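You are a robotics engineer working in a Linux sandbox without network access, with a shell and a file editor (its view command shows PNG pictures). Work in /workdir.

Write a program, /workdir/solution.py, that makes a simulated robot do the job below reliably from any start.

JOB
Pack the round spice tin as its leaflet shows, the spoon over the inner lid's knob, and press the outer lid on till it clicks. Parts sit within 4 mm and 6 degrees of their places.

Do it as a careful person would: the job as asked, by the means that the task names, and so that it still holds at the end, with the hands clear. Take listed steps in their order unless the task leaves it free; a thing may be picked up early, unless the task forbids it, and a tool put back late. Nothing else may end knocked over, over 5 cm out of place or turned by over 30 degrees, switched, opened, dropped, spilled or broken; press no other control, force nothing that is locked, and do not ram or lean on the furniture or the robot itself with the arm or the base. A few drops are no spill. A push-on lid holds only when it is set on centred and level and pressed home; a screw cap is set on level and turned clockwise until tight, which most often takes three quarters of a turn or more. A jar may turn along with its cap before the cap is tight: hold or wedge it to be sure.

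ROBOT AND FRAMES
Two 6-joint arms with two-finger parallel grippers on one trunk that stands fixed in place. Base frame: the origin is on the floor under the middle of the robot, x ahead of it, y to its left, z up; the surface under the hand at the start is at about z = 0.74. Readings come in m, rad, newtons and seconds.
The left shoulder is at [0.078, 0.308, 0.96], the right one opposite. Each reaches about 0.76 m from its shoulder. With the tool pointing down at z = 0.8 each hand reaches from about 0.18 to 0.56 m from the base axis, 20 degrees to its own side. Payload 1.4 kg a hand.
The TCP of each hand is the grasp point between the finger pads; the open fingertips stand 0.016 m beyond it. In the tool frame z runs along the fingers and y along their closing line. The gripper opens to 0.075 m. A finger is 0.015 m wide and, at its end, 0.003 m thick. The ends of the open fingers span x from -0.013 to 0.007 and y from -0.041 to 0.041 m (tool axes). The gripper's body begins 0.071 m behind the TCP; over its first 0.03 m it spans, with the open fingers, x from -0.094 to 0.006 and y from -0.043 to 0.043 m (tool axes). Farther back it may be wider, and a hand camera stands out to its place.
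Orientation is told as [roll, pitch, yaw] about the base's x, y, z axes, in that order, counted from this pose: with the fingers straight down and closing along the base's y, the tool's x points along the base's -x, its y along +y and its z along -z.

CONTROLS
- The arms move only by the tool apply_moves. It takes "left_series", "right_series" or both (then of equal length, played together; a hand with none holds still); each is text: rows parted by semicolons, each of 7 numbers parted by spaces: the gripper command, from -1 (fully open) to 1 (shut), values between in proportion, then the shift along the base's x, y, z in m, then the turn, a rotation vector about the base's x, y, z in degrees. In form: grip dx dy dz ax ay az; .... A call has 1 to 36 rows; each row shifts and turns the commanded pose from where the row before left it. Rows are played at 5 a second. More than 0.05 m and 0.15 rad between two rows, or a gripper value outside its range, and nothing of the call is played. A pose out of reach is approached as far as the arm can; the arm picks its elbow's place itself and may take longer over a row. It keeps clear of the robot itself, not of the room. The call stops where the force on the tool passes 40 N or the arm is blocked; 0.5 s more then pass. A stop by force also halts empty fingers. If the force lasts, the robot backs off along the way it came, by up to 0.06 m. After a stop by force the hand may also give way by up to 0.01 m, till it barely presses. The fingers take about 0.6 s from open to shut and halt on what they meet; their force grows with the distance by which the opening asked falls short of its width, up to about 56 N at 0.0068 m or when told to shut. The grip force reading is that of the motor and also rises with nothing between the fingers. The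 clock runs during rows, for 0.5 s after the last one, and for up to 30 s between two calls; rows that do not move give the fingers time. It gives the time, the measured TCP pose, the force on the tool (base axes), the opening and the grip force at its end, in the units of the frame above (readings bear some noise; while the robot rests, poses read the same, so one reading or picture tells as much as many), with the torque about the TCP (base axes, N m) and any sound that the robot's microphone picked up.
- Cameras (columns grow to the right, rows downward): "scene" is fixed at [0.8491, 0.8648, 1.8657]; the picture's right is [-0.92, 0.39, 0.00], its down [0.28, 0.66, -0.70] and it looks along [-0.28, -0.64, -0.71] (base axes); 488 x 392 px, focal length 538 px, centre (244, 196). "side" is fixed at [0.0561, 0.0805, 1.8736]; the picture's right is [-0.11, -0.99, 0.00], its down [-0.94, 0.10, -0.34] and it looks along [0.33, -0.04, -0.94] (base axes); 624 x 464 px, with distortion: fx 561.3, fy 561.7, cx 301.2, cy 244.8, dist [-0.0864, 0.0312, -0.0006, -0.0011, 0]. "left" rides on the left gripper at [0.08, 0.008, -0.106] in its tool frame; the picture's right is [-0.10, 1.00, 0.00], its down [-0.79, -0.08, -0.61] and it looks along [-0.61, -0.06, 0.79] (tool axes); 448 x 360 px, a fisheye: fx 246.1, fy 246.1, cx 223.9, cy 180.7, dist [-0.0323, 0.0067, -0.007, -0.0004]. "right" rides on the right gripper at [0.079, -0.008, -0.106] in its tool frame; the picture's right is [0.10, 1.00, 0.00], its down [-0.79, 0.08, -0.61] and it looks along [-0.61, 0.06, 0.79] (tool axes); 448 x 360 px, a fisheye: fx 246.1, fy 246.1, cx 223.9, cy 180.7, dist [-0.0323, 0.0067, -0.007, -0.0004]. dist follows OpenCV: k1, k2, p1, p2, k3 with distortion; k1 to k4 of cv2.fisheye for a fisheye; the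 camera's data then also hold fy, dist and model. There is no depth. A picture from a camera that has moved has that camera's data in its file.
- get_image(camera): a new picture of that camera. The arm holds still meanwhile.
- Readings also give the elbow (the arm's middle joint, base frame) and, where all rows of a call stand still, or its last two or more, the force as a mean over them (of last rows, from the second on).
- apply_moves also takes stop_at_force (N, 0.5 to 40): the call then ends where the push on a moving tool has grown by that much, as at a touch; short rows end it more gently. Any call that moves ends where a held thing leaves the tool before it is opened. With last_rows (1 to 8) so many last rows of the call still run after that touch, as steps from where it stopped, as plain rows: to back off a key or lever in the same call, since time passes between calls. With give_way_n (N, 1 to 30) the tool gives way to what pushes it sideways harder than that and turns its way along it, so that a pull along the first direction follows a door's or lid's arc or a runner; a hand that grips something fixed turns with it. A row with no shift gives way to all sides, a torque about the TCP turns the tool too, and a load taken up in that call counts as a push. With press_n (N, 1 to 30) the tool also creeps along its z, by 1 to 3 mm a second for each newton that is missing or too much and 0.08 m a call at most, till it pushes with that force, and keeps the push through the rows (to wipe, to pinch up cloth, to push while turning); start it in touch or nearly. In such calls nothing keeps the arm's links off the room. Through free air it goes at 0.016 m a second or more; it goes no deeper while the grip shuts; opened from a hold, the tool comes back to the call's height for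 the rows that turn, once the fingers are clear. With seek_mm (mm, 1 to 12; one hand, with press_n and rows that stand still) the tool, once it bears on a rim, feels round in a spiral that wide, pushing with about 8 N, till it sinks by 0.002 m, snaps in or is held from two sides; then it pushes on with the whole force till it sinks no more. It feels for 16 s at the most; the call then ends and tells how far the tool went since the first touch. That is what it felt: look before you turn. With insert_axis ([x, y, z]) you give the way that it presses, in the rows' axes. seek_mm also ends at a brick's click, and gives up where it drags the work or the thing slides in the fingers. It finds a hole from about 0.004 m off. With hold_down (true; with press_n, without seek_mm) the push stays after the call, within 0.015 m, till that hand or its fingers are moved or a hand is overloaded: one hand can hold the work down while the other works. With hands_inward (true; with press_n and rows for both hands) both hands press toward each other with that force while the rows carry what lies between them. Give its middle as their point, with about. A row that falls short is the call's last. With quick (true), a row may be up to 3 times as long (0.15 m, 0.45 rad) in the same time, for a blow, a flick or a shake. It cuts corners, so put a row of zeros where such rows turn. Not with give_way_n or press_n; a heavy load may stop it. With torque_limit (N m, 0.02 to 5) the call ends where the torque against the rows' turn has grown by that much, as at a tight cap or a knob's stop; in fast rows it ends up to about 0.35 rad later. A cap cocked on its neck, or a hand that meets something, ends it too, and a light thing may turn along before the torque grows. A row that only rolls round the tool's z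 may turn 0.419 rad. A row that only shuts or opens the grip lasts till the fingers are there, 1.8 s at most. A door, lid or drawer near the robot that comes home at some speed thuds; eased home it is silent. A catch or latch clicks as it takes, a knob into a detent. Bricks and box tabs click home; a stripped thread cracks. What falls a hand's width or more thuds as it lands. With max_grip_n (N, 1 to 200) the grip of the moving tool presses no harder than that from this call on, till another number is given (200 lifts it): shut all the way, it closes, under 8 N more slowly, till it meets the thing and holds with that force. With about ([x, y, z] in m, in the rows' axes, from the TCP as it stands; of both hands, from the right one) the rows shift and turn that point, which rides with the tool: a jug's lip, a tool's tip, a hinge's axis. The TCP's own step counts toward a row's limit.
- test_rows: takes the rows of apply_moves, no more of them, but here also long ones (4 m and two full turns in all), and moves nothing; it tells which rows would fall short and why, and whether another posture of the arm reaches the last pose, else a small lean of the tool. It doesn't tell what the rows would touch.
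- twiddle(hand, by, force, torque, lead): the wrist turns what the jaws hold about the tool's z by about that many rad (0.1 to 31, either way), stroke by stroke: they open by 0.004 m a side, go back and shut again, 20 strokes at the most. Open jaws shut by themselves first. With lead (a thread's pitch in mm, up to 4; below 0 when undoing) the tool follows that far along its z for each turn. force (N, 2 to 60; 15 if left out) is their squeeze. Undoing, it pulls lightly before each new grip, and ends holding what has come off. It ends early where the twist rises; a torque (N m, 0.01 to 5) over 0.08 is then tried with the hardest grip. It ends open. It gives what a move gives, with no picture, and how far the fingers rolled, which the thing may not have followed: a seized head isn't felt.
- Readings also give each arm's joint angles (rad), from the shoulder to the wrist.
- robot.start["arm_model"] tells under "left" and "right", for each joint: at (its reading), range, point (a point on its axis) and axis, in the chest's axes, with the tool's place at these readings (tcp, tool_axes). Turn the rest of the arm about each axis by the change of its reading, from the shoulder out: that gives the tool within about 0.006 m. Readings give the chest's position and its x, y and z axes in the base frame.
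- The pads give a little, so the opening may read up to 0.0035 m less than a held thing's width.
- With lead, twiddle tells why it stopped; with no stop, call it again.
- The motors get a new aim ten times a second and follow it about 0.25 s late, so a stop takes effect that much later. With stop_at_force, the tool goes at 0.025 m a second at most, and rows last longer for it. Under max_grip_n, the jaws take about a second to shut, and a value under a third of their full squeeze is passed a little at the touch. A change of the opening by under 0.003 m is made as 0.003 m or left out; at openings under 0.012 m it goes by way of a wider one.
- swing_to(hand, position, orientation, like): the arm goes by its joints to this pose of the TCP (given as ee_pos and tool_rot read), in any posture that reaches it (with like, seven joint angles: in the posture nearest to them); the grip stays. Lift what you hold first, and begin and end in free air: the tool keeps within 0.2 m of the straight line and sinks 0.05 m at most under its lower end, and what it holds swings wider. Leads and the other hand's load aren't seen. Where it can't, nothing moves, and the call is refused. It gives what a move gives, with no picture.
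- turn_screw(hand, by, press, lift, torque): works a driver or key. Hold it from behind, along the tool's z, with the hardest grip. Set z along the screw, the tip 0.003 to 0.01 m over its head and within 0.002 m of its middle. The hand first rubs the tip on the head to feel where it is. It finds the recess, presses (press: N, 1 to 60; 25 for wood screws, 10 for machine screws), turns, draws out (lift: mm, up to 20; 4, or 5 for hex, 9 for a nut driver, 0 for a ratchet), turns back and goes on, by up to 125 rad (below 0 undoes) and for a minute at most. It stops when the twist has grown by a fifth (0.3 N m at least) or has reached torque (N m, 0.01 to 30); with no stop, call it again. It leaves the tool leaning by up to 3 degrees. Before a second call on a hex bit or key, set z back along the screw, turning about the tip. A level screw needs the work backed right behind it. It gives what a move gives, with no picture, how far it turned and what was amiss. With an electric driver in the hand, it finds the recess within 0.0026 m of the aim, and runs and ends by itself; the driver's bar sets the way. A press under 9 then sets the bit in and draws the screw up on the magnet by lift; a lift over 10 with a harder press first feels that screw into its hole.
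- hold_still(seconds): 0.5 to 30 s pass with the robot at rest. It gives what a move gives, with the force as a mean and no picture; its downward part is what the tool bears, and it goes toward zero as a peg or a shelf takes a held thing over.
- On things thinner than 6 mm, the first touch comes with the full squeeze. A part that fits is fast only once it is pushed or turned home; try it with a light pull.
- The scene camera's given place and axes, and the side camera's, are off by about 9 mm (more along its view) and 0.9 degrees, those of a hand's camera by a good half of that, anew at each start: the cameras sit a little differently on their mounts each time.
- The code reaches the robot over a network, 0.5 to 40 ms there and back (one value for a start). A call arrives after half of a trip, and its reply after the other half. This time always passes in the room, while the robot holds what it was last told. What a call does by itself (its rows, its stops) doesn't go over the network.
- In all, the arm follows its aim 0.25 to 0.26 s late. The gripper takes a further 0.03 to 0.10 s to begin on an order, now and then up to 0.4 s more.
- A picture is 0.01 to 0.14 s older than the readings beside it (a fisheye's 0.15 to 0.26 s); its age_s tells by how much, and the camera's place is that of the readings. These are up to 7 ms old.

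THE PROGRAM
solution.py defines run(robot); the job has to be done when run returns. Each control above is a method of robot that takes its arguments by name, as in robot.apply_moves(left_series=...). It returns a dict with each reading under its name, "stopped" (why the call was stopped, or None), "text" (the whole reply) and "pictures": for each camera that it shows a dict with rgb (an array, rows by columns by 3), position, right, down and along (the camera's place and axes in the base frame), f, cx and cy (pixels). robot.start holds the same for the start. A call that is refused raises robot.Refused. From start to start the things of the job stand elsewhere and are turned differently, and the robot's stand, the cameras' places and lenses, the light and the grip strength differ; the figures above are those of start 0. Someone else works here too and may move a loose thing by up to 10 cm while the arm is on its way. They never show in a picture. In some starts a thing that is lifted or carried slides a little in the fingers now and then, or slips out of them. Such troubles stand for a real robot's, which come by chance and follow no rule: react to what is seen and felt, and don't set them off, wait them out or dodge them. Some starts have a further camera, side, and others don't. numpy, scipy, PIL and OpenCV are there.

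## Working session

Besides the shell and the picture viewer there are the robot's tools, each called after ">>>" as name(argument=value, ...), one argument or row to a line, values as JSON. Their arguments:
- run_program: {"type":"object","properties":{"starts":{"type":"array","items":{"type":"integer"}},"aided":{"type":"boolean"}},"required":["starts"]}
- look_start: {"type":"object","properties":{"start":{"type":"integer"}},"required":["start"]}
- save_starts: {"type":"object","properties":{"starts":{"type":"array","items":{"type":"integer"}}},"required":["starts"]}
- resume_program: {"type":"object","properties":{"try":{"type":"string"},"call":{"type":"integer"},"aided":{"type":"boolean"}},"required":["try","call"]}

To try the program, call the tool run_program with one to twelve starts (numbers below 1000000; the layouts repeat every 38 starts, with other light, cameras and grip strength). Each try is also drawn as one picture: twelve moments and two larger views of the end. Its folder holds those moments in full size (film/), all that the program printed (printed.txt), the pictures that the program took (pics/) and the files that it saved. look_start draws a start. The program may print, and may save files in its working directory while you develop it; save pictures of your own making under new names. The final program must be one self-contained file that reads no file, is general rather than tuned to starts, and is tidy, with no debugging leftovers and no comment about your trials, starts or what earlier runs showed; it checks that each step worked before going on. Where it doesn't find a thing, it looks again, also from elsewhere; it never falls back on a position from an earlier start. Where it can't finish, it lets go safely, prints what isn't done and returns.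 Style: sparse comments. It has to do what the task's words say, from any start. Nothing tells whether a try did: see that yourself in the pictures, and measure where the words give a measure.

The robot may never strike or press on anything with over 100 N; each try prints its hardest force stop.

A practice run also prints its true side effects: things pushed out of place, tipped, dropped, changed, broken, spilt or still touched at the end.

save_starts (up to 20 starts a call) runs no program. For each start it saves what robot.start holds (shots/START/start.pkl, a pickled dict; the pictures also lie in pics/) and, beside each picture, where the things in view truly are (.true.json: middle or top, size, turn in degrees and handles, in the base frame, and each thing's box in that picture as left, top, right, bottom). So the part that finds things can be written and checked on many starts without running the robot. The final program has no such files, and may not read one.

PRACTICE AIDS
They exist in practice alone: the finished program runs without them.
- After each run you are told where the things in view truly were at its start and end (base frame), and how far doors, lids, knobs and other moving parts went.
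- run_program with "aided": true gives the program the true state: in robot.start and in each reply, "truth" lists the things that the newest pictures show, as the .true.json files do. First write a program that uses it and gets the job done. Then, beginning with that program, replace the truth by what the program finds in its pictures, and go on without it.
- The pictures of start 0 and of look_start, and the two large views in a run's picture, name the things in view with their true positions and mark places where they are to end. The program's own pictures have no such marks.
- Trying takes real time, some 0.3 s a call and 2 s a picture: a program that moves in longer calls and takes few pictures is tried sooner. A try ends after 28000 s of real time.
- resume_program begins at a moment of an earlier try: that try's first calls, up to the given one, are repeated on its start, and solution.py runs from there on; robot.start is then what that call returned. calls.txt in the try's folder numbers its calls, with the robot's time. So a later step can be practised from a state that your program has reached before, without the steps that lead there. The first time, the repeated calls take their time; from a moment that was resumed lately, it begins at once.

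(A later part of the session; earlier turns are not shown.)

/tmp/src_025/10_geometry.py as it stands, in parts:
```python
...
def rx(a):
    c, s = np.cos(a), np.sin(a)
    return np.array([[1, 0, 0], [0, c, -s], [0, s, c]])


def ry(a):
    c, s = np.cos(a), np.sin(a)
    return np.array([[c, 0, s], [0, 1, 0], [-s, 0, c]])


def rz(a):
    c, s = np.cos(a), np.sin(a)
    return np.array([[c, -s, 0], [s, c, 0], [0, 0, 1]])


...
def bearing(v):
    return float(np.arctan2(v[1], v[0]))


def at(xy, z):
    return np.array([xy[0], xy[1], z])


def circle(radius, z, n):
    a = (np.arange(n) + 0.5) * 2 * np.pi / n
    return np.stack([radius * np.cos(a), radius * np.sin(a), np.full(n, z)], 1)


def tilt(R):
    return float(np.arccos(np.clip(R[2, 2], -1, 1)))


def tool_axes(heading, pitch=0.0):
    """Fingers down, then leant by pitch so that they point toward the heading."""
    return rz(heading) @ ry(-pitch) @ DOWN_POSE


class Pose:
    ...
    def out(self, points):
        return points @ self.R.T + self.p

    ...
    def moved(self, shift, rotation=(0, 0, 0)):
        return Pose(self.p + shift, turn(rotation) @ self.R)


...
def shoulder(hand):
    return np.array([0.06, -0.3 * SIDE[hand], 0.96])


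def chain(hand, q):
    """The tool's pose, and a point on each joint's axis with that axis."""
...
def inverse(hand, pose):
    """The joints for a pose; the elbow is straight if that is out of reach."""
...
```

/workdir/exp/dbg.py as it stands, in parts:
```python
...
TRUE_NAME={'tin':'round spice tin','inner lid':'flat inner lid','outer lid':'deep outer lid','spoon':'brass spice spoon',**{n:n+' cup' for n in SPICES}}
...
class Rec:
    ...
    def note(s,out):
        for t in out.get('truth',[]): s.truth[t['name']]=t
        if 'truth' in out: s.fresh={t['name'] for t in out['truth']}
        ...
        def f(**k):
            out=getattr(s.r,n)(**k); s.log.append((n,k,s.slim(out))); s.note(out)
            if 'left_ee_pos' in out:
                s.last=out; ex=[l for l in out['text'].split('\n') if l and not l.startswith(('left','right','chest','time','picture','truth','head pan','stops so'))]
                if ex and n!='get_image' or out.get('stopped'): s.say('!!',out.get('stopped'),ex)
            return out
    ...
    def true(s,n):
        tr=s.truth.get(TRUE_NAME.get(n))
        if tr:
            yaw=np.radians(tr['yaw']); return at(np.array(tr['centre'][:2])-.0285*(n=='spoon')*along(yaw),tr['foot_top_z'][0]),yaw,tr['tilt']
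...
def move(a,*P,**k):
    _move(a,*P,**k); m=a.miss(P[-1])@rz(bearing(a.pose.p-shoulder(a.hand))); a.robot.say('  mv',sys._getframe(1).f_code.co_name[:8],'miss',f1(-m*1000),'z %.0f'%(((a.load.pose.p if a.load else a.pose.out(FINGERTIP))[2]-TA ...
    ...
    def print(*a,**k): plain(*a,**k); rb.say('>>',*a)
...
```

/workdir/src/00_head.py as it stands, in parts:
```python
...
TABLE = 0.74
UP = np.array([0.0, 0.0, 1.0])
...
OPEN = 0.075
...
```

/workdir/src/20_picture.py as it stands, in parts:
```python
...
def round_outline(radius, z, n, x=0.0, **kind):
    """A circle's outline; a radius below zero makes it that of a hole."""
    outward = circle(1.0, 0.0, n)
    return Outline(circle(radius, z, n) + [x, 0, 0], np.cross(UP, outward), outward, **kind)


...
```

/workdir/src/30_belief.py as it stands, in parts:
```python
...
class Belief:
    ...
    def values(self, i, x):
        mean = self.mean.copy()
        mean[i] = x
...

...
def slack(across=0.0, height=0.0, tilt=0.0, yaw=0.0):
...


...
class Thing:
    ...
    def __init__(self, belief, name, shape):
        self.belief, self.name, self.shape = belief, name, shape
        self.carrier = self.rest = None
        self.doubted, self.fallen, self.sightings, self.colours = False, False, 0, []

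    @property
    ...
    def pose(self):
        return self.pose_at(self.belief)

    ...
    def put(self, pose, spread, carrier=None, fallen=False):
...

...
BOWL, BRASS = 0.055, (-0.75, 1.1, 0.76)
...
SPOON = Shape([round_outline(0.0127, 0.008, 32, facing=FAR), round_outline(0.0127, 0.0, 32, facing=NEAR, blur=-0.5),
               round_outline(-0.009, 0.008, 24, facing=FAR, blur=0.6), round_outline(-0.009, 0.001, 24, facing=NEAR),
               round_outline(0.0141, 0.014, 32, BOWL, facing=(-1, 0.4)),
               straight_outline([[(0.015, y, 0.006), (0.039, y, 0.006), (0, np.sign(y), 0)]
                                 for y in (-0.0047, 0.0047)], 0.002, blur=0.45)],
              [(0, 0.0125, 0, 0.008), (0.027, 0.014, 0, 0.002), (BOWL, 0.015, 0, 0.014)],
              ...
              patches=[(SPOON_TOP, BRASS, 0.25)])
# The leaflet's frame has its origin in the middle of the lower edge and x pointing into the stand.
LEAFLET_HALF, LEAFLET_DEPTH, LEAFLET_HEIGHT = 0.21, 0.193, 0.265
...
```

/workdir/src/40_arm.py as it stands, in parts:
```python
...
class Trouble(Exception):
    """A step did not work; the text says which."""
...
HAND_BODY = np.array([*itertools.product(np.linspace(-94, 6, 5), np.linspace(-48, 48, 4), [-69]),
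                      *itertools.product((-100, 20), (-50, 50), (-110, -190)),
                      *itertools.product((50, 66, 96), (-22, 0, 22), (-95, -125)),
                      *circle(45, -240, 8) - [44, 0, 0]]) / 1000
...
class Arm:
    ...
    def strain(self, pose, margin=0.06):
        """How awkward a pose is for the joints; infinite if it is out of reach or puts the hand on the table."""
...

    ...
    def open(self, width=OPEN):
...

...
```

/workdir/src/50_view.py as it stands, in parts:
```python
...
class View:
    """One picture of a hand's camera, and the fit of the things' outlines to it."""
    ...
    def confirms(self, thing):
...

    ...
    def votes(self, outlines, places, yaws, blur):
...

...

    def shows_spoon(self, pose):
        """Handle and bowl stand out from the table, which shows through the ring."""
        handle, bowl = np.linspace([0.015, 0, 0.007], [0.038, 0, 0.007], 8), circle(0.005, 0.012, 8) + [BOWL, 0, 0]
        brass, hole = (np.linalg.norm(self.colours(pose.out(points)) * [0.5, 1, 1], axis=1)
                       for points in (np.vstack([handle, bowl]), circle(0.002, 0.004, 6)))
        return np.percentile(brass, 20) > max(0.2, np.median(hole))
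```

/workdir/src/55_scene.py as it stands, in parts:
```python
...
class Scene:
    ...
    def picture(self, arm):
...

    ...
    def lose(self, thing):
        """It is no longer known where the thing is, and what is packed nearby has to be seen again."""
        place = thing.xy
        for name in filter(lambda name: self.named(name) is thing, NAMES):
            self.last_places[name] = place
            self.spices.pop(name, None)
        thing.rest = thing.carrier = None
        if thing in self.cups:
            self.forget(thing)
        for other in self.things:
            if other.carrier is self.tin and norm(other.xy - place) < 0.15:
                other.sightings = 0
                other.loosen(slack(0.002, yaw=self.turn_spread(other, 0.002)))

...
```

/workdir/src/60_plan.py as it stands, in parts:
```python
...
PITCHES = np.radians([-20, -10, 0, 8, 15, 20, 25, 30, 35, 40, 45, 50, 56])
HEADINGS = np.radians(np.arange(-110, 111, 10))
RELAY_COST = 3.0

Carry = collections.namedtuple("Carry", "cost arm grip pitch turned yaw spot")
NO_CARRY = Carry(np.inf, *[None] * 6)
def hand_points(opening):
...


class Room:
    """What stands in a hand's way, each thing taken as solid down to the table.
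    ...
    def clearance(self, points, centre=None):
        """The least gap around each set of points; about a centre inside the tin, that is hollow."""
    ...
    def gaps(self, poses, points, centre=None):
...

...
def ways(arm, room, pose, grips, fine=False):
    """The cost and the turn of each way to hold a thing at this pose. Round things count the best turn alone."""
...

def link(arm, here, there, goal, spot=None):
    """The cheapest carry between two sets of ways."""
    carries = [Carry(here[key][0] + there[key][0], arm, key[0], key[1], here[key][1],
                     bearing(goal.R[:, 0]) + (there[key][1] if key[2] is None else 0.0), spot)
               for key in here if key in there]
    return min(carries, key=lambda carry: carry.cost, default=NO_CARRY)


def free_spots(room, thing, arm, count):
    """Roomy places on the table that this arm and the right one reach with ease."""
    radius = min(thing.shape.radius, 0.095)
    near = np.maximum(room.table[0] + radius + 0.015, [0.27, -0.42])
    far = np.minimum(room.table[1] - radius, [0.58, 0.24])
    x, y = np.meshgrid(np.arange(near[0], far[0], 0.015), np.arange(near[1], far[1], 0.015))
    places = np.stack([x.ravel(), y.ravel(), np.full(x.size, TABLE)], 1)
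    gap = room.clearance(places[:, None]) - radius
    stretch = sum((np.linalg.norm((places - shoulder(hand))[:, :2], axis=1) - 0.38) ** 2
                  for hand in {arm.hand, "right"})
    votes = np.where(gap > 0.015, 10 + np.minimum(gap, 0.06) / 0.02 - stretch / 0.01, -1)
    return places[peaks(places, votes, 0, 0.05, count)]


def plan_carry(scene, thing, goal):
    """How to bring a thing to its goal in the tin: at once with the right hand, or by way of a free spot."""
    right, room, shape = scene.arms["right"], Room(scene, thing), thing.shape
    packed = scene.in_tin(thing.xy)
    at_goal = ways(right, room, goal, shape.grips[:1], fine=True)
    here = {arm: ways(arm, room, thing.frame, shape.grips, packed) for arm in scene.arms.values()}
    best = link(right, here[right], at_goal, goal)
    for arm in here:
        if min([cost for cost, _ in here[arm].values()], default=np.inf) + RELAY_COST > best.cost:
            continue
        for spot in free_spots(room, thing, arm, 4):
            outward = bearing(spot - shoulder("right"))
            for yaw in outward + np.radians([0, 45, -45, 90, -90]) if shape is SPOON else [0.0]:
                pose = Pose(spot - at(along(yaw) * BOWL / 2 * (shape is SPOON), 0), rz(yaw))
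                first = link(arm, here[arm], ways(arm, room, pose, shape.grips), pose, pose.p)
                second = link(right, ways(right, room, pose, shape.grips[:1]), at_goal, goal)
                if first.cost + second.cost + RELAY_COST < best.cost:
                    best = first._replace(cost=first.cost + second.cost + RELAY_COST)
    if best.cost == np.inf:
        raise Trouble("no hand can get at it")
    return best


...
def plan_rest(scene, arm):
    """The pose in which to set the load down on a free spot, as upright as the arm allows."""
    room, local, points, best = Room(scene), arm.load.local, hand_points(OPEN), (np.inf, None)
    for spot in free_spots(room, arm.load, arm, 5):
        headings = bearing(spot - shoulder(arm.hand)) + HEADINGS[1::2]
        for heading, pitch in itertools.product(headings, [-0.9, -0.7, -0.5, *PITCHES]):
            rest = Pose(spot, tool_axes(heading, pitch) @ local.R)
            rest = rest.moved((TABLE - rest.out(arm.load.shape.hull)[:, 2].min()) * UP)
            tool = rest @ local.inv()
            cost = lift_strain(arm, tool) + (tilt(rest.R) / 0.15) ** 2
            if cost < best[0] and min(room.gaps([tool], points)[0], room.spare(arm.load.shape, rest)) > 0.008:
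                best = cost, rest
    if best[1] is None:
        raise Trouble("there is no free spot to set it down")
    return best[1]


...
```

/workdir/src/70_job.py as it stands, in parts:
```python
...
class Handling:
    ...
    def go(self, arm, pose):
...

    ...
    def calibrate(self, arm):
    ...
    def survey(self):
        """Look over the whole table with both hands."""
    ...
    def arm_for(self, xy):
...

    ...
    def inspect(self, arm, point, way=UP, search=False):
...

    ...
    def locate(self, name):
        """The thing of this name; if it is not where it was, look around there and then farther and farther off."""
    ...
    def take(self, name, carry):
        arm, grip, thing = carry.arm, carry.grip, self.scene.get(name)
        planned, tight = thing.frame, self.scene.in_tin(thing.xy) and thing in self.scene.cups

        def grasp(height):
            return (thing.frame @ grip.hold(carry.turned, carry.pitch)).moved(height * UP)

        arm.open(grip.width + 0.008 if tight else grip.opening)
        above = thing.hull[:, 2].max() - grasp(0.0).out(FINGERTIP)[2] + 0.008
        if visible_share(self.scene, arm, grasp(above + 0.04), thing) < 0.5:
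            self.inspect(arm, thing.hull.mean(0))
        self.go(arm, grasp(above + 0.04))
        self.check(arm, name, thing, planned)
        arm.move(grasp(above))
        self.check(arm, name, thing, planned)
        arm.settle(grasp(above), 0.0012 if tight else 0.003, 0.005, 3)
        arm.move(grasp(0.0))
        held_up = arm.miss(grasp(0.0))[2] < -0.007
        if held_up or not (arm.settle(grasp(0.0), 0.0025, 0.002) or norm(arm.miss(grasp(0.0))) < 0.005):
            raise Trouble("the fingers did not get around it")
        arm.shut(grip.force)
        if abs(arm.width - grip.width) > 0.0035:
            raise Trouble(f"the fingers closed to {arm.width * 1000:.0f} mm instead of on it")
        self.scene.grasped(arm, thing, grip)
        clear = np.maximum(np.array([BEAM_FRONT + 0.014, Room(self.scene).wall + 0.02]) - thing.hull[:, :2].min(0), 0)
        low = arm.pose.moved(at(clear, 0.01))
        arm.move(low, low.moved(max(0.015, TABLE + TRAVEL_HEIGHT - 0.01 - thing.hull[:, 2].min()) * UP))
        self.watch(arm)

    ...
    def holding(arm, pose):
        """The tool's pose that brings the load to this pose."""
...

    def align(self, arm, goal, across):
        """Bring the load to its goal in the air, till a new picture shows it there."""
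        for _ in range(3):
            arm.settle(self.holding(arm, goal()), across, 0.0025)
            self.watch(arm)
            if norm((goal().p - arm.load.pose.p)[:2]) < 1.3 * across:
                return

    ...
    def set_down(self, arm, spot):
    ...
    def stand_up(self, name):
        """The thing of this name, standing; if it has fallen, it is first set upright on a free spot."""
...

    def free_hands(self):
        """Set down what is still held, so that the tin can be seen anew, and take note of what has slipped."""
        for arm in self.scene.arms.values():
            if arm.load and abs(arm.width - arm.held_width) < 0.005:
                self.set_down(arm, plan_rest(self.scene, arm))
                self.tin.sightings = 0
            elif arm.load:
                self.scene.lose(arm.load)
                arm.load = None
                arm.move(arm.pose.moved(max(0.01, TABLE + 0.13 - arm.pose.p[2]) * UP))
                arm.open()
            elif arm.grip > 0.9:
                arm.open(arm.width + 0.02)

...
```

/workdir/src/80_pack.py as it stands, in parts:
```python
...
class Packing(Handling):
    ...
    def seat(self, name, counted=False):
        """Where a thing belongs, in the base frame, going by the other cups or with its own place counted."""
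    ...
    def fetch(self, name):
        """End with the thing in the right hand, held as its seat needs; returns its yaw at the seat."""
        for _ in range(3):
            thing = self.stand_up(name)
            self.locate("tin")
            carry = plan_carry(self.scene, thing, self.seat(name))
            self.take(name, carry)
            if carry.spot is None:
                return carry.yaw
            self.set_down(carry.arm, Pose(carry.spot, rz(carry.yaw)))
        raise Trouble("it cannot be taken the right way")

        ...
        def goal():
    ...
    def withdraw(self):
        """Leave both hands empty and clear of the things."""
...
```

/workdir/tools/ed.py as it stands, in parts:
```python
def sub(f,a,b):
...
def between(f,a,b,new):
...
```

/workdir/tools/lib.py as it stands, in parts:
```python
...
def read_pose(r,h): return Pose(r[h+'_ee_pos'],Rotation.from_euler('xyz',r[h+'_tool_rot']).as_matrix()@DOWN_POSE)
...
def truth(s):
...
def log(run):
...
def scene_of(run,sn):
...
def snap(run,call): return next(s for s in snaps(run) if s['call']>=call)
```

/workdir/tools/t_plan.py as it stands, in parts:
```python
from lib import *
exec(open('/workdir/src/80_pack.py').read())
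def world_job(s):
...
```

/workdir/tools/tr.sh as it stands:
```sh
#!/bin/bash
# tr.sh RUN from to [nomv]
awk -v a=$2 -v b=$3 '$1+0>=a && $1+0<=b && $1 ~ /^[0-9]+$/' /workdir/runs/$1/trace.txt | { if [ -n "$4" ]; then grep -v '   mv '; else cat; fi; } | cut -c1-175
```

```bash
cd /workdir/tools; export OMP_NUM_THREADS=1 OPENBLAS_NUM_THREADS=1; python3 - <<'E'
from ed import *
sub('30_belief.py','''        self.doubted, self.fallen, self.sightings, self.colours = False, False, 0, []
''','''        self.doubted = self.fallen = self.tumbled = False
        self.sightings, self.colours = 0, []
''')
sub('30_belief.py','''# The leaflet's frame has''','''# The bowl's rim and floor, upright and upside down, and the pose of a spoon that lies upside down.
BOWL_CIRCLES = [[round_outline(0.0141, rim, 32), round_outline(0.009, floor, 32)]
                for rim, floor in ((0.014, 0.002), (0.001, 0.0145))]
OVERTURNED = Pose(0.009 * UP, ry(-0.11) @ rx(np.pi))
# The leaflet's frame has''')
sub('50_view.py','''    def shows_spoon(self, pose):''','''    def bowl_up(self, bowl):
        """Above zero if the bowl at this place shows open at the top, below zero if upside down."""
        places = bowl + np.array([[x, y, 0] for x in range(-4, 5) for y in range(-4, 5)]) / 1000
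        upright, overturned = (self.votes(circles, places, 0.0, 1.0).max() for circles in BOWL_CIRCLES)
        return upright - overturned

    def shows_spoon(self, pose):''')
sub('55_scene.py','''        thing.rest = thing.carrier = None
''','''        thing.rest, thing.carrier, thing.tumbled = None, None, True
''')
between('60_plan.py','def link(','def free_spots','''def link(arm, here, there, yaw, spot=None):
    """The cheapest carry between two sets of ways, the second of them for a thing at this yaw."""
    carries = [Carry(here[key][0] + there[key][0], arm, key[0], key[1], here[key][1],
                     yaw + (there[key][1] if key[2] is None else 0.0), spot) for key in here if key in there]
    return min(carries, key=lambda carry: carry.cost, default=NO_CARRY)


''')
sub('60_plan.py','''    """How to bring a thing to its goal in the tin: at once with the right hand, or by way of a free spot."""
''','''    """How to bring a thing to its goal in the tin: at once with the right hand, or by way of a free spot.

    Without a goal, the thing is the spoon, and it is to be held so that it can be turned over.
    """
''')
sub('60_plan.py','''    at_goal = ways(right, room, goal, shape.grips[:1], fine=True)
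''','''    at_goal = ways(right, room, goal, shape.grips[:1], fine=True) if goal else WAYS_TO_TURN_OVER
''')
sub('60_plan.py','link(right, here[right], at_goal, goal)','link(right, here[right], at_goal, bearing(goal.R[:, 0]) if goal else 0.0)')
sub('60_plan.py','shape.grips), pose, pose.p)','shape.grips), yaw, pose.p)')
sub('60_plan.py','shape.grips[:1]), at_goal, goal)','shape.grips[:1]), at_goal, 0.0)')
sub('60_plan.py','''RELAY_COST = 3.0
''','''RELAY_COST = 3.0
WAYS_TO_TURN_OVER = {(SPOON.grips[0], pitch, 0.0): (100 * (0.8 - pitch), 0.0) for pitch in PITCHES[9:11]}
''')
sub('60_plan.py','[-0.9, -0.7, -0.5, *PITCHES]','[-1.07, -1.0, -0.9, -0.7, -0.5, *PITCHES]')
sub('70_job.py','''        if abs(arm.width - grip.width) > 0.0035:''','''        if abs(arm.width - grip.width) > (0.006 if thing.fallen else 0.0035):''')
sub('70_job.py','''    def free_hands(self):
        """Set down what is still held''','''    def overturned(self, thing):
        """Whether the thing is the spoon and lies upside down after a fall, judged from three sides."""
        if thing.shape is not SPOON or not thing.tumbled:
            return False
        evidence, bowl = 0.0, np.array([BOWL, 0, 0])
        for way in circle(0.45, 1.0, 3):
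            view = self.inspect(self.arm_for(thing.xy), thing.pose.out(bowl), way)
            if view and view.confirms(thing):
                evidence += view.bowl_up(thing.pose.out(bowl))
        if not evidence or thing.doubted:
            raise Trouble("it is no longer where it was")
        thing.tumbled = evidence < 0
        return thing.tumbled

    def turn_over(self, arm):
        """Stand the overturned spoon on the edge of its bowl, leant so that it tips back the right way up."""
        arm.load.put(arm.load.pose @ OVERTURNED, slack(), arm, fallen=True)
        tool = self.holding(arm, plan_rest(self.scene, arm))
        self.go(arm, tool.moved(0.05 * UP))
        arm.move(tool.moved(0.002 * UP))
        arm.open()
        self.note_loss(arm)

    def note_loss(self, arm):
        self.scene.lose(arm.load)
        arm.load = None
        arm.move(arm.pose.moved(max(0.01, TABLE + 0.13 - arm.pose.p[2]) * UP))

    def free_hands(self):
        """Set down what is still held''')
sub('70_job.py','''                self.scene.lose(arm.load)
                arm.load = None
                arm.move(arm.pose.moved(max(0.01, TABLE + 0.13 - arm.pose.p[2]) * UP))
                arm.open()
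''','''                self.note_loss(arm)
                arm.open()
''')
between('80_pack.py','''        for _ in range(3):
            thing = self.stand_up(name)''','''        raise Trouble("it cannot be taken''','''        for _ in range(5):
            thing = self.stand_up(name)
            overturned = self.overturned(thing)
            self.locate("tin")
            carry = plan_carry(self.scene, thing, None if overturned else self.seat(name))
            self.take(name, carry)
            if carry.spot is not None:
                self.set_down(carry.arm, Pose(carry.spot, rz(carry.yaw)))
            elif overturned:
                self.turn_over(carry.arm)
            else:
                return carry.yaw
''')
E
cat > ../exp/flip.py <<'E'
_bu=View.bowl_up
def bowl_up(v,b):
    e=_bu(v,b); rb=v.arm.robot; rb.ev=getattr(rb,'ev',[])+[e]; return e
View.bowl_up=bowl_up
_ov=Packing.overturned
def overturned(J,t):
    rb=J.scene.robot; rb.ev=[]; r=_ov(J,t)
    if rb.ev: print('  judged',r,' '.join('%.2f'%e for e in rb.ev),'true',rb.true('spoon')[2])
    return r
Packing.overturned=overturned
_to=Packing.turn_over
def turn_over(J,arm):
    rb=J.scene.robot; p0=np.degrees(tilt(-arm.pose.R)); o=arm.open; note=[]
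    def op(*a): J.scene.picture(arm); note.append((np.degrees(tilt(-arm.pose.R)),rb.true('spoon')[2],rb.truth[TRUE_NAME['spoon']]['foot_top_z'][0],arm.force.round())); o(*a)
    arm.open=op
    try: _to(J,arm)
    finally: del arm.open
    J.scene.picture(arm); print('  turned',len(rb.log),'pitch %.0f -> %.0f tilt %d foot %.3f'%(p0,*note[0][:3]),note[0][3],'now',rb.true('spoon')[2])
Packing.turn_over=turn_over
def main(J,rb):
    S=J.scene; rb.name='spoon'; rng=np.random.default_rng(int(abs(rb.true('tin')[0][0]*7919)*10)%100000)
    for arm in S.arms.values(): J.calibrate(arm)
    J.survey(); arm=J.right
    def steady(f):
        for _ in range(5):
            try: J.free_hands(); return f()
            except Trouble as t: print('  trouble',t)
    def flip():
        for _ in range(3):
            thing=J.stand_up('spoon'); carry=plan_carry(S,thing,None); J.take('spoon',carry)
            if carry.spot is None: break
            J.set_down(carry.arm,Pose(carry.spot,rz(carry.yaw)))
        room=Room(S); best=[]
        for spot in free_spots(room,thing,arm,3):
            for h in bearing(spot-shoulder('right'))+HEADINGS:
                for p in (-1.35,-1.45):
                    t=Pose(at(spot,TABLE+.105),tool_axes(h,p)); c=arm.strain(t)
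                    if c<np.inf and room.gaps([t],hand_points(OPEN))[0]>.01: best.append((c+rng.uniform(0,10),t))
        if not best: raise Trouble('no flip pose')
        J.go(arm,min(best,key=lambda b:b[0])[1]); arm.open(); J.note_loss(arm); S.picture(arm); print('FLIP',len(rb.log),rb.truth[TRUE_NAME['spoon']]['centre'],rb.true('spoon')[2])
    def back():
        J.fetch('spoon'); S.picture(arm); print('HELD',len(rb.log),'tilt',rb.true('spoon')[2]); J.free_hands()
    for k in range(3): steady(flip); steady(back)
    J.withdraw()
E
cd ..; grep -n "plan_carry\|link(" src/*.py tools/t_plan.py; awk 'length>120{print FILENAME":"FNR": "$0}' src/*.py; cd tools; timeout 300 python3 t_plan.py 0 17; cd ..; python3 tools/build.py exp/dbg.py exp/flip.py
```

```text
src/60_plan.py:88:def link(arm, here, there, yaw, spot=None):
src/60_plan.py:109:def plan_carry(scene, thing, goal):
src/60_plan.py:118:    best = link(right, here[right], at_goal, bearing(goal.R[:, 0]) if goal else 0.0)
src/60_plan.py:126:                first = link(arm, here[arm], ways(arm, room, pose, shape.grips), yaw, pose.p)
src/60_plan.py:127:                second = link(right, ways(right, room, pose, shape.grips[:1]), at_goal, 0.0)
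src/80_pack.py:50:            carry = plan_carry(self.scene, thing, None if overturned else self.seat(name))
tools/t_plan.py:22:                goal=J.seat(n); c=plan_carry(S,t,goal); a=c.arm
0 20s 37 sal:20/1 fen:L25/6 8/2 chi:L14/6 0/2 tur:14/3 pep:L0/7 14/3 cor:L8/7 20/3 cum:25/11 inn:8/1 spo:14/6 out:25/3 
17 27s 37 sal:L8/4 14/0 fen:L40/9 8/2 chi:L40/8 0/2 tur:14/3 pep:29/7 cor:L14/7 25/4 cum:L8/13 20/10 inn:14/1 spo:R35/19 14/6 out:25/2 
```

>>> run_program(
  starts=[88,89,90,91,92,93],
  aided=true,
)

```text
start 88: the program ran to its end; ended at 520 s after 209 calls; force stops 1, the hardest at 40 N; side effects: none; picture: runs/027_start88/film.png
truly, at the start (base frame, m): round spice tin middle [0.542, -0.072, 0.768], turned 176.0 degrees; salt cup middle [0.508, 0.117, 0.761], turned -63.0 degrees; turmeric cup middle [0.278, -0.009, 0.761], turned -179.0 degrees; chilli cup middle [0.401, 0.253, 0.761], turned 33.0 degrees; fenugreek cup middle [0.613, 0.106, 0.761], turned -169.0 degrees; cumin cup middle [0.367, 0.017, 0.761], turned -15.0 degrees; coriander cup middle [0.336, 0.153, 0.761], turned 106.0 degrees; pepper cup middle [0.298, 0.259, 0.761], turned 33.0 degrees; flat inner lid middle [0.348, -0.284, 0.751], turned 91.0 degrees; brass spice spoon middle [0.268, -0.132, 0.747], turned -36.0 degrees; deep outer lid middle [0.591, -0.328, 0.765], turned -111.0 degrees; upright skewer middle [0.575, 0.565, 0.82], turned -90.0 degrees; three-armed handle middle [0.637, 0.44, 0.756], turned -90.0 degrees; upright skewer middle [0.645, 0.565, 0.82], turned -90.0 degrees
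truly, at the end (base frame, m): round spice tin middle [0.542, -0.072, 0.768], turned 176.0 degrees; salt cup middle [0.508, 0.117, 0.761], turned -63.0 degrees; turmeric cup middle [0.278, -0.009, 0.761], turned -179.0 degrees; chilli cup middle [0.401, 0.253, 0.761], turned 33.0 degrees; fenugreek cup middle [0.613, 0.106, 0.761], turned -169.0 degrees; cumin cup middle [0.366, 0.02, 0.761], turned -16.0 degrees; coriander cup middle [0.336, 0.153, 0.761], turned 106.0 degrees; pepper cup middle [0.298, 0.259, 0.761], turned 33.0 degrees; flat inner lid middle [0.348, -0.284, 0.751], turned 91.0 degrees; brass spice spoon middle [0.367, -0.037, 0.747], turned -131.0 degrees; deep outer lid middle [0.591, -0.328, 0.765], turned -111.0 degrees; upright skewer middle [0.575, 0.565, 0.82], turned -90.0 degrees; three-armed handle middle [0.637, 0.44, 0.756], turned -90.0 degrees; upright skewer middle [0.645, 0.565, 0.82], turned -90.0 degrees; skewer peg board middle [0.645, 0.565, 0.751], turned -90.0 degrees
FLIP 60 [0.293, -0.091, 0.747] 0
  judged False 0.08 0.10 0.18 true 0
  trouble no hand can get at it
  trouble no hand can get at it
  trouble no hand can get at it
  trouble no hand can get at it
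  trouble no hand can get at it
FLIP 102 [0.354, -0.038, 0.746] 174
  judged True -0.05 -0.08 -0.13 true 174
  judged True -0.00 -0.04 -0.13 true 174
  turned 156 pitch 46 -> 51 tilt 89 foot 0.740 [-1.  0.  0.] now 0
  judged False 0.08 0.05 0.17 true 0
  trouble no hand can get at it
  trouble no hand can get at it
  trouble no hand can get at it
  trouble no hand can get at it
  trouble no hand can get at it
FLIP 198 [0.367, -0.037, 0.747] 0
  judged False 0.07 0.08 0.16 true 0
  trouble no hand can get at it
  trouble no hand can get at it
  trouble no hand can get at it
  trouble no hand can get at it
  trouble no hand can get at it
ERR inn 287.4 out 260.6 spo 166.2 sal 192.0 fen 232.1 chi 391.6 tur 215.4 pep 353.6 cor 292.9 cum 251.4 spoonyaw 169.0 z 0 0 0
188 !! stopped in row 5 (right hand): the force on the tool passed its limit at 40 N (the readings are from after the stop); the commanded pose is now
tin moved 0 nudges 0 calls 210 pics 72 t 520 cpu 95 MB 277

start 89: the program ran to its end; ended at 640 s after 325 calls; force stops 0; side effects: none; picture: runs/027_start89/film.png
truly, at the start (base frame, m): round spice tin middle [0.417, -0.085, 0.768], turned -174.0 degrees; salt cup middle [0.428, 0.172, 0.761], turned 151.0 degrees; turmeric cup middle [0.304, 0.276, 0.761], turned 129.0 degrees; chilli cup middle [0.541, 0.24, 0.761], turned 97.0 degrees; fenugreek cup middle [0.535, 0.145, 0.761], turned -107.0 degrees; cumin cup middle [0.59, -0.006, 0.761], turned -13.0 degrees; coriander cup middle [0.735, 0.232, 0.761], turned -134.0 degrees; pepper cup middle [0.415, 0.274, 0.761], turned -48.0 degrees; flat inner lid middle [0.341, -0.345, 0.751], turned -91.0 degrees; brass spice spoon middle [0.308, 0.167, 0.747], turned -53.0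 degrees; deep outer lid middle [0.589, -0.318, 0.765], turned -174.0 degrees; upright skewer middle [0.575, 0.565, 0.82], turned -90.0 degrees; three-armed handle middle [0.637, 0.44, 0.756], turned -90.0 degrees; upright skewer middle [0.645, 0.565, 0.82], turned -90.0 degrees
truly, at the end (base frame, m): round spice tin middle [0.417, -0.085, 0.768], turned -174.0 degrees; salt cup middle [0.428, 0.172, 0.761], turned 151.0 degrees; turmeric cup middle [0.304, 0.276, 0.761], turned 129.0 degrees; chilli cup middle [0.541, 0.24, 0.761], turned 97.0 degrees; fenugreek cup middle [0.535, 0.145, 0.761], turned -107.0 degrees; cumin cup middle [0.59, -0.006, 0.761], turned -13.0 degrees; coriander cup middle [0.735, 0.232, 0.761], turned -134.0 degrees; pepper cup middle [0.415, 0.274, 0.761], turned -48.0 degrees; flat inner lid middle [0.341, -0.345, 0.751], turned -91.0 degrees; brass spice spoon middle [0.362, 0.11, 0.747], turned 54.0 degrees; deep outer lid middle [0.589, -0.318, 0.765], turned -174.0 degrees; upright skewer middle [0.575, 0.565, 0.82], turned -90.0 degrees; three-armed handle middle [0.637, 0.44, 0.756], turned -90.0 degrees; upright skewer middle [0.645, 0.565, 0.82], turned -90.0 degrees
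  trouble no flip pose
  trouble no flip pose
  trouble no flip pose
  trouble no flip pose
  trouble no flip pose
  trouble no hand can get at it
  trouble no hand can get at it
  trouble no hand can get at it
  trouble no hand can get at it
  trouble no hand can get at it
  trouble no flip pose
  trouble no flip pose
  trouble no flip pose
  trouble no flip pose
  trouble no flip pose
  trouble no hand can get at it
  trouble no hand can get at it
  trouble no hand can get at it
  trouble no hand can get at it
  trouble no hand can get at it
  trouble it is no longer where it was
  trouble no flip pose
  trouble no flip pose
  trouble no flip pose
  trouble no flip pose
  trouble no hand can get at it
  trouble no hand can get at it
  trouble no hand can get at it
  trouble no hand can get at it
  trouble no hand can get at it
ERR inn 270.9 out 289.6 spo 186.3 sal 257.2 fen 294.0 chi 405.2 tur 365.2 pep 309.9 cor 393.3 cum 139.5 spoonyaw -6.0 z 0 0 0
tin moved 0 nudges 0 calls 326 pics 116 t 640 cpu 146 MB 297

start 90: the program ran to its end; ended at 72 s after 24 calls; force stops 0; side effects: none; picture: runs/027_start90/film.png
truly, at the start (base frame, m): round spice tin middle [0.466, -0.086, 0.768], turned 6.0 degrees; salt cup middle [0.27, -0.002, 0.761], turned 88.0 degrees; turmeric cup middle [0.278, 0.125, 0.761], turned 117.0 degrees; chilli cup middle [0.618, 0.267, 0.761], turned 23.0 degrees; fenugreek cup middle [0.57, 0.082, 0.761], turned 80.0 degrees; cumin cup middle [0.516, 0.201, 0.761], turned 8.0 degrees; coriander cup middle [0.612, 0.181, 0.761], turned -8.0 degrees; pepper cup middle [0.37, 0.138, 0.761], turned -86.0 degrees; flat inner lid middle [0.329, -0.354, 0.751], turned -92.0 degrees; brass spice spoon middle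 [0.381, 0.231, 0.747], turned -135.0 degrees; deep outer lid middle [0.57, -0.336, 0.765], turned -94.0 degrees; upright skewer middle [0.575, 0.565, 0.82], turned -90.0 degrees; three-armed handle middle [0.637, 0.44, 0.756], turned -90.0 degrees; upright skewer middle [0.645, 0.565, 0.82], turned -90.0 degrees; skewer peg board middle [0.645, 0.565, 0.751], turned -90.0 degrees
truly, at the end (base frame, m): round spice tin middle [0.466, -0.086, 0.768], turned 6.0 degrees; salt cup middle [0.27, -0.002, 0.761], turned 88.0 degrees; turmeric cup middle [0.278, 0.125, 0.761], turned 117.0 degrees; chilli cup middle [0.618, 0.267, 0.761], turned 23.0 degrees; fenugreek cup middle [0.57, 0.082, 0.761], turned 80.0 degrees; cumin cup middle [0.516, 0.201, 0.761], turned 8.0 degrees; coriander cup middle [0.612, 0.181, 0.761], turned -8.0 degrees; pepper cup middle [0.37, 0.138, 0.761], turned -86.0 degrees; flat inner lid middle [0.329, -0.354, 0.751], turned -92.0 degrees; brass spice spoon middle [0.381, 0.231, 0.747], turned -135.0 degrees; deep outer lid middle [0.57, -0.336, 0.765], turned -94.0 degrees; upright skewer middle [0.575, 0.565, 0.82], turned -90.0 degrees; three-armed handle middle [0.637, 0.44, 0.756], turned -90.0 degrees; upright skewer middle [0.645, 0.565, 0.82], turned -90.0 degrees
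  trouble no hand can get at it
  trouble no hand can get at it
  trouble no hand can get at it
  trouble no hand can get at it
  trouble no hand can get at it
  trouble no hand can get at it
  trouble no hand can get at it
  trouble no hand can get at it
  trouble no hand can get at it
  trouble no hand can get at it
  trouble no hand can get at it
  trouble no hand can get at it
  trouble no hand can get at it
  trouble no hand can get at it
  trouble no hand can get at it
  trouble no hand can get at it
  trouble no hand can get at it
  trouble no hand can get at it
  trouble no hand can get at it
  trouble no hand can get at it
  trouble no hand can get at it
  trouble no hand can get at it
  trouble no hand can get at it
  trouble no hand can get at it
  trouble no hand can get at it
  trouble no hand can get at it
  trouble no hand can get at it
  trouble no hand can get at it
  trouble no hand can get at it
  trouble no hand can get at it
ERR inn 301.0 out 270.8 spo 343.3 sal 213.2 fen 230.8 chi 442.0 tur 247.8 pep 186.2 cor 246.3 cum 287.1 spoonyaw 165.0 z 0 0 0
tin moved 0 nudges 0 calls 25 pics 10 t 72 cpu 27 MB 265

start 91: the program ran to its end; ended at 478 s after 178 calls; force stops 0; side effects: none; picture: runs/027_start91/film.png
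truly, at the start (base frame, m): round spice tin middle [0.498, -0.064, 0.768], turned -110.0 degrees; salt cup middle [0.323, -0.004, 0.761], turned -135.0 degrees; turmeric cup middle [0.378, 0.129, 0.761], turned 175.0 degrees; chilli cup middle [0.733, 0.267, 0.761], turned -70.0 degrees; fenugreek cup middle [0.401, 0.283, 0.761], turned 159.0 degrees; cumin cup middle [0.298, 0.16, 0.761], turned 168.0 degrees; coriander cup middle [0.539, 0.187, 0.761], turned -107.0 degrees; pepper cup middle [0.458, 0.179, 0.761], turned -98.0 degrees; flat inner lid middle [0.353, -0.335, 0.751], turned 119.0 degrees; brass spice spoon middle [0.301, -0.123, 0.747], turned 109.0 degrees; deep outer lid middle [0.591, -0.379, 0.765], turned -88.0 degrees
truly, at the end (base frame, m): round spice tin middle [0.498, -0.064, 0.768], turned -110.0 degrees; salt cup middle [0.322, 0.0, 0.761], turned -136.0 degrees; turmeric cup middle [0.378, 0.129, 0.761], turned 175.0 degrees; chilli cup middle [0.733, 0.267, 0.761], turned -70.0 degrees; fenugreek cup middle [0.401, 0.283, 0.761], turned 159.0 degrees; cumin cup middle [0.298, 0.16, 0.761], turned 168.0 degrees; coriander cup middle [0.539, 0.187, 0.761], turned -107.0 degrees; pepper cup middle [0.458, 0.179, 0.761], turned -98.0 degrees; flat inner lid middle [0.353, -0.335, 0.751], turned 119.0 degrees; brass spice spoon middle [0.295, -0.08, 0.747], turned -81.0 degrees; deep outer lid middle [0.591, -0.379, 0.765], turned -88.0 degrees; upright skewer middle [0.575, 0.565, 0.82], turned -90.0 degrees; three-armed handle middle [0.637, 0.44, 0.756], turned -90.0 degrees; upright skewer middle [0.645, 0.565, 0.82], turned -90.0 degrees
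  trouble it is no longer where it was
FLIP 70 [0.314, -0.065, 0.747] 0
  judged False 0.11 0.14 0.20 true 0
  trouble no hand can get at it
  trouble no hand can get at it
  trouble no hand can get at it
  trouble no hand can get at it
  trouble no hand can get at it
FLIP 118 [0.35, -0.064, 0.747] 0
  judged False 0.14 0.13 0.09 true 0
  trouble no hand can get at it
  trouble no hand can get at it
  trouble no hand can get at it
  trouble no hand can get at it
  trouble no hand can get at it
FLIP 167 [0.295, -0.08, 0.747] 0
  judged False 0.09 0.14 0.21 true 0
  trouble no hand can get at it
  trouble no hand can get at it
  trouble no hand can get at it
  trouble no hand can get at it
  trouble no hand can get at it
ERR inn 307.4 out 328.4 spo 207.8 sal 187.3 fen 416.7 chi 463.7 tur 202.7 pep 193.1 cor 201.1 cum 341.7 spoonyaw -141.0 z 0 0 0
163 !! None ['the right forearm leant on something, up to 13 N']
164 !! None ['the right forearm leant on something, up to 13 N']
165 !! None ['the right forearm leant on something, up to 13 N']
tin moved 0 nudges 0 calls 179 pics 56 t 478 cpu 83 MB 282

start 92: the program ran to its end; ended at 91 s after 24 calls; force stops 0; side effects: none; picture: runs/027_start92/film.png
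truly, at the start (base frame, m): round spice tin middle [0.452, -0.101, 0.768], turned -173.0 degrees; salt cup middle [0.4, 0.193, 0.761], turned -91.0 degrees; turmeric cup middle [0.353, 0.104, 0.761], turned 102.0 degrees; chilli cup middle [0.507, 0.306, 0.761], turned -168.0 degrees; fenugreek cup middle [0.322, 0.185, 0.761], turned -171.0 degrees; cumin cup middle [0.393, 0.267, 0.761], turned 94.0 degrees; coriander cup middle [0.51, 0.11, 0.761], turned -111.0 degrees; pepper cup middle [0.287, -0.14, 0.761], turned 100.0 degrees; flat inner lid middle [0.378, -0.32, 0.751], turned -88.0 degrees; brass spice spoon middle [0.231, -0.041, 0.747], turned -117.0 degrees; deep outer lid middle [0.665, -0.364, 0.765], turned 168.0 degrees; upright skewer middle [0.575, 0.565, 0.82], turned -90.0 degrees; three-armed handle middle [0.637, 0.44, 0.756], turned -90.0 degrees; upright skewer middle [0.645, 0.565, 0.82], turned -90.0 degrees; skewer peg board middle [0.645, 0.565, 0.751], turned -90.0 degrees
truly, at the end (base frame, m): round spice tin middle [0.452, -0.101, 0.768], turned -173.0 degrees; salt cup middle [0.4, 0.193, 0.761], turned -91.0 degrees; turmeric cup middle [0.353, 0.104, 0.761], turned 102.0 degrees; chilli cup middle [0.507, 0.306, 0.761], turned -168.0 degrees; fenugreek cup middle [0.322, 0.185, 0.761], turned -171.0 degrees; cumin cup middle [0.393, 0.267, 0.761], turned 94.0 degrees; coriander cup middle [0.51, 0.11, 0.761], turned -111.0 degrees; pepper cup middle [0.287, -0.14, 0.761], turned 100.0 degrees; flat inner lid middle [0.378, -0.32, 0.751], turned -88.0 degrees; brass spice spoon middle [0.231, -0.041, 0.747], turned -117.0 degrees; deep outer lid middle [0.665, -0.364, 0.765], turned 168.0 degrees; upright skewer middle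 [0.575, 0.565, 0.82], turned -90.0 degrees; three-armed handle middle [0.637, 0.44, 0.756], turned -90.0 degrees; upright skewer middle [0.645, 0.565, 0.82], turned -90.0 degrees
  trouble no hand can get at it
  trouble no hand can get at it
  trouble no hand can get at it
  trouble no hand can get at it
  trouble no hand can get at it
  trouble no hand can get at it
  trouble no hand can get at it
  trouble no hand can get at it
  trouble no hand can get at it
  trouble no hand can get at it
  trouble no hand can get at it
  trouble no hand can get at it
  trouble no hand can get at it
  trouble no hand can get at it
  trouble no hand can get at it
  trouble no hand can get at it
  trouble no hand can get at it
  trouble no hand can get at it
  trouble no hand can get at it
  trouble no hand can get at it
  trouble no hand can get at it
  trouble no hand can get at it
  trouble no hand can get at it
  trouble no hand can get at it
  trouble no hand can get at it
  trouble no hand can get at it
  trouble no hand can get at it
  trouble no hand can get at it
  trouble no hand can get at it
  trouble no hand can get at it
ERR inn 231.2 out 338.4 spo 224.9 sal 298.6 fen 371.9 chi 464.9 tur 209.1 pep 162.7 cor 163.4 cum 386.2 spoonyaw -177.0 z 0 0 0
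tin moved 0 nudges 0 calls 25 pics 10 t 91 cpu 68 MB 288

start 93: the program ran to its end; ended at 70 s after 24 calls; force stops 0; side effects: none; picture: runs/027_start93/film.png
truly, at the start (base frame, m): round spice tin middle [0.488, -0.072, 0.768], turned -96.0 degrees; salt cup middle [0.332, 0.231, 0.761], turned 16.0 degrees; turmeric cup middle [0.302, 0.132, 0.761], turned 76.0 degrees; chilli cup middle [0.676, 0.249, 0.761], turned -140.0 degrees; fenugreek cup middle [0.655, 0.089, 0.761], turned 80.0 degrees; cumin cup middle [0.486, 0.243, 0.761], turned 12.0 degrees; coriander cup middle [0.529, 0.124, 0.761], turned -163.0 degrees; pepper cup middle [0.426, 0.148, 0.761], turned -34.0 degrees; flat inner lid middle [0.39, -0.336, 0.751], turned -93.0 degrees; brass spice spoon middle [0.642, -0.125, 0.747], turned 99.0 degrees; deep outer lid middle [0.608, -0.316, 0.765], turned -84.0 degrees; upright skewer middle [0.625, 0.565, 0.82], turned -90.0 degrees; three-armed handle middle [0.687, 0.44, 0.756], turned -90.0 degrees
truly, at the end (base frame, m): round spice tin middle [0.488, -0.072, 0.768], turned -96.0 degrees; salt cup middle [0.332, 0.231, 0.761], turned 16.0 degrees; turmeric cup middle [0.302, 0.132, 0.761], turned 76.0 degrees; chilli cup middle [0.676, 0.249, 0.761], turned -140.0 degrees; fenugreek cup middle [0.655, 0.089, 0.761], turned 80.0 degrees; cumin cup middle [0.486, 0.243, 0.761], turned 12.0 degrees; coriander cup middle [0.529, 0.124, 0.761], turned -163.0 degrees; pepper cup middle [0.426, 0.148, 0.761], turned -34.0 degrees; flat inner lid middle [0.39, -0.336, 0.751], turned -93.0 degrees; brass spice spoon middle [0.642, -0.125, 0.747], turned 99.0 degrees; deep outer lid middle [0.608,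 -0.316, 0.765], turned -84.0 degrees; upright skewer middle [0.625, 0.565, 0.82], turned -90.0 degrees
  trouble no hand can get at it
  trouble no hand can get at it
  trouble no hand can get at it
  trouble no hand can get at it
  trouble no hand can get at it
  trouble no hand can get at it
  trouble no hand can get at it
  trouble no hand can get at it
  trouble no hand can get at it
  trouble no hand can get at it
  trouble no hand can get at it
  trouble no hand can get at it
  trouble no hand can get at it
  trouble no hand can get at it
  trouble no hand can get at it
  trouble no hand can get at it
  trouble no hand can get at it
  trouble no hand can get at it
  trouble no hand can get at it
  trouble no hand can get at it
  trouble no hand can get at it
  trouble no hand can get at it
  trouble no hand can get at it
  trouble no hand can get at it
  trouble no hand can get at it
  trouble no hand can get at it
  trouble no hand can get at it
  trouble no hand can get at it
  trouble no hand can get at it
  trouble no hand can get at it
ERR inn 281.6 out 271.9 spo 178.0 sal 340.8 fen 252.3 chi 430.0 tur 240.8 pep 172.9 cor 146.3 cum 320.7 spoonyaw 39.0 z 0 0 0
tin moved 0 nudges 0 calls 25 pics 10 t 70 cpu 26 MB 263
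```

```bash
cd /workdir/tools; export OMP_NUM_THREADS=1 OPENBLAS_NUM_THREADS=1; python3 - <<'E'
from lib import *
for run,calls in (('027_start91',(163,164,68,116)),('027_start88',(188,153,154,58,100))):
    L=log(run)
    for c in calls:
        r=L[c][2]
        while 'right_ee_pos' not in r: c-=1; r=L[c][2]
        pose=read_pose(r,'right'); q=inverse('right',pose); _,P,_=chain('right',q)
        sn=snap(run,c-6); S,a=scene_of(run,sn); room=Room(S,S.spoon)
        F=np.vstack([np.linspace(P[2],P[3],6),P[4]])
        print(run,c,'tcp',pose.p*1000,'lean %.0f'%np.degrees(tilt(-pose.R)),'q',q,'elbow',P[2]*1000,'w4',P[3]*1000,'w5',P[4]*1000,'clear',room.clearance(F[:,None])*1000,'hand %.0f'%(room.gaps([pose],hand_points(.01))[0]*1000),'low %.0f'%(pose.out(HAND_BODY)[:,2].min()*1000-740))
E
./tr.sh 027_start88 180 192
```

```text
027_start91 163 tcp [ 330.7 -149.1  854.8] lean 83 q [-0.06  1.    1.93  1.16  0.21  0.55] elbow [ 302.37 -315.01 1101.57] w4 [ 412.3  -321.82  874.65] w5 [ 352.2  -318.09  831.63] clear [146.99 145.63 144.27 142.91 141.55 104.81  69.6 ] hand 23 low 27
027_start91 164 tcp [ 332.6 -149.5  855.6] lean 83 q [-0.06  1.01  1.91  1.19  0.21  0.55] elbow [ 303.49 -315.26 1099.76] w4 [ 415.05 -322.25  873.64] w5 [ 354.07 -318.42  831.89] clear [146.74 145.35 143.95 142.55 141.15 103.8   69.86] hand 24 low 27
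027_start91 68 tcp [ 328.9 -147.7  871.7] lean 77 q [-0.04  0.94  1.82  1.33  0.39  0.54] elbow [ 293.7  -308.74 1114.78] w4 [ 439.46 -314.2   908.99] w5 [ 379.36 -311.95  865.86] clear [153.26 152.17 151.07 149.98 148.89 139.19 103.87] hand 50 low 53
027_start91 116 tcp [ 334.4 -148.2  871.1] lean 78 q [-0.06  0.81  2.04  0.92  0.27  0.81] elbow [ 271.43 -313.29 1141.36] w4 [ 399.38 -321.33  924.13] w5 [ 356.09 -318.61  864.18] clear [148.71 147.1  145.49 143.88 142.28 140.67 102.18] hand 46 low 49
027_start88 188 tcp [ 345.7 -109.7  762.3] lean 47 q [ 0.56  0.42  2.67 -0.76  1.51  0.01] elbow [ 167.93 -232.44 1201.2 ] w4 [ 229.22 -194.08  959.54] w5 [ 274.67 -165.63  908.54] clear [ 65.34  79.8   94.26 108.72 123.18  97.54 105.67] hand 26 low 17
027_start88 153 tcp [ 371.7 -114.1  804.4] lean 55 q [0.09 0.88 1.81 0.74 0.64 1.13] elbow [ 282.56 -279.98 1128.23] w4 [ 443.32 -265.51  934.39] w5 [ 422.51 -267.38  863.4 ] clear [161.46 184.92 187.81 190.7  177.79 139.02  93.68] hand 19 low 24
027_start88 154 tcp [ 371.7 -113.6  882.3] lean 55 q [0.09 0.68 1.79 0.97 0.64 1.13] elbow [ 245.08 -283.01 1165.39] w4 [ 444.52 -264.71 1012.06] w5 [ 423.31 -266.66  941.19] clear [123.86 163.91 186.31 189.97 193.63 197.29 145.82] hand 60 low 101
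027_start88 58 tcp [ 370.3 -116.1  884.1] lean 81 q [0.04 0.87 1.86 0.96 0.18 0.96] elbow [ 282.26 -290.12 1129.41] w4 [ 434.84 -283.33  928.67] w5 [ 396.21 -285.05  865.58] clear [160.47 173.24 174.6  175.95 173.17 143.25 103.42] hand 37 low 59
027_start88 100 tcp [ 370.1 -112.1  880.4] lean 80 q [0.07 1.02 1.6  1.39 0.28 0.61] elbow [ 304.44 -283.57 1098.1 ] w4 [ 477.48 -271.94  914.94] w5 [ 421.16 -275.73  867.1 ] clear [178.43 180.75 183.08 185.4  156.11 119.47  97.35] hand 37 low 57
181   mv release miss [ -0.0  -0.1   2.1] z 59 Fz -0.8
182 r release<set_down<flip  spoon est[-202.0 -49.7   0.5] m0.97/0.97 err[  0.1   0.4   0.5] t0 yaw0.1 F[  0.4   0.2  -0.8] w27.0 1.5s 
182 PLAN spoon right cost 3.3 pitch 45 turned 0 yaw 0 x 0.024 spot None
184   mv travel miss [ -1.2   0.2  -2.6] z 59 Fz 0.8
185 r check<take<flip        spoon est[-201.9 -49.7   0.7] m0.82/0.75 err[  0.2   0.4   0.7] t0 yaw0.0 F[  0.4   0.8   0.8] w30.0 0.5s 
186   mv take miss [ -2.3   1.3  -1.5] z 21 Fz 1.3
187 r check<take<flip        spoon est[-201.9 -49.7   0.7] m0.60/0.51 err[  0.2   0.4   0.7] t0 yaw0.0 F[  1.4  -1.3   1.3] w30.0 0.4s 
188 !! stopped in row 5 (right hand): the force on the tool passed its limit at 40 N (the readings are from after the stop); the commanded pose is now the measured one ['stopp
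188   mv take miss [ -2.5   1.0   1.6] z 4 Fz 3.4
189   mv settle miss [ -0.8  -0.1   1.0] z 3 Fz 9.4
191   mv take miss [  0.9  -2.1   1.6] z 74 Fz -0.7
192 r take<flip              spoon est[-199.2 -52.4  73.7] m0.79/0.74 tilt0.5 err[ -0.8  -0.7   1.7] t0 yaw0.7 F[ -0.5   0.4  -0.7] w8.9 1.7s 
```

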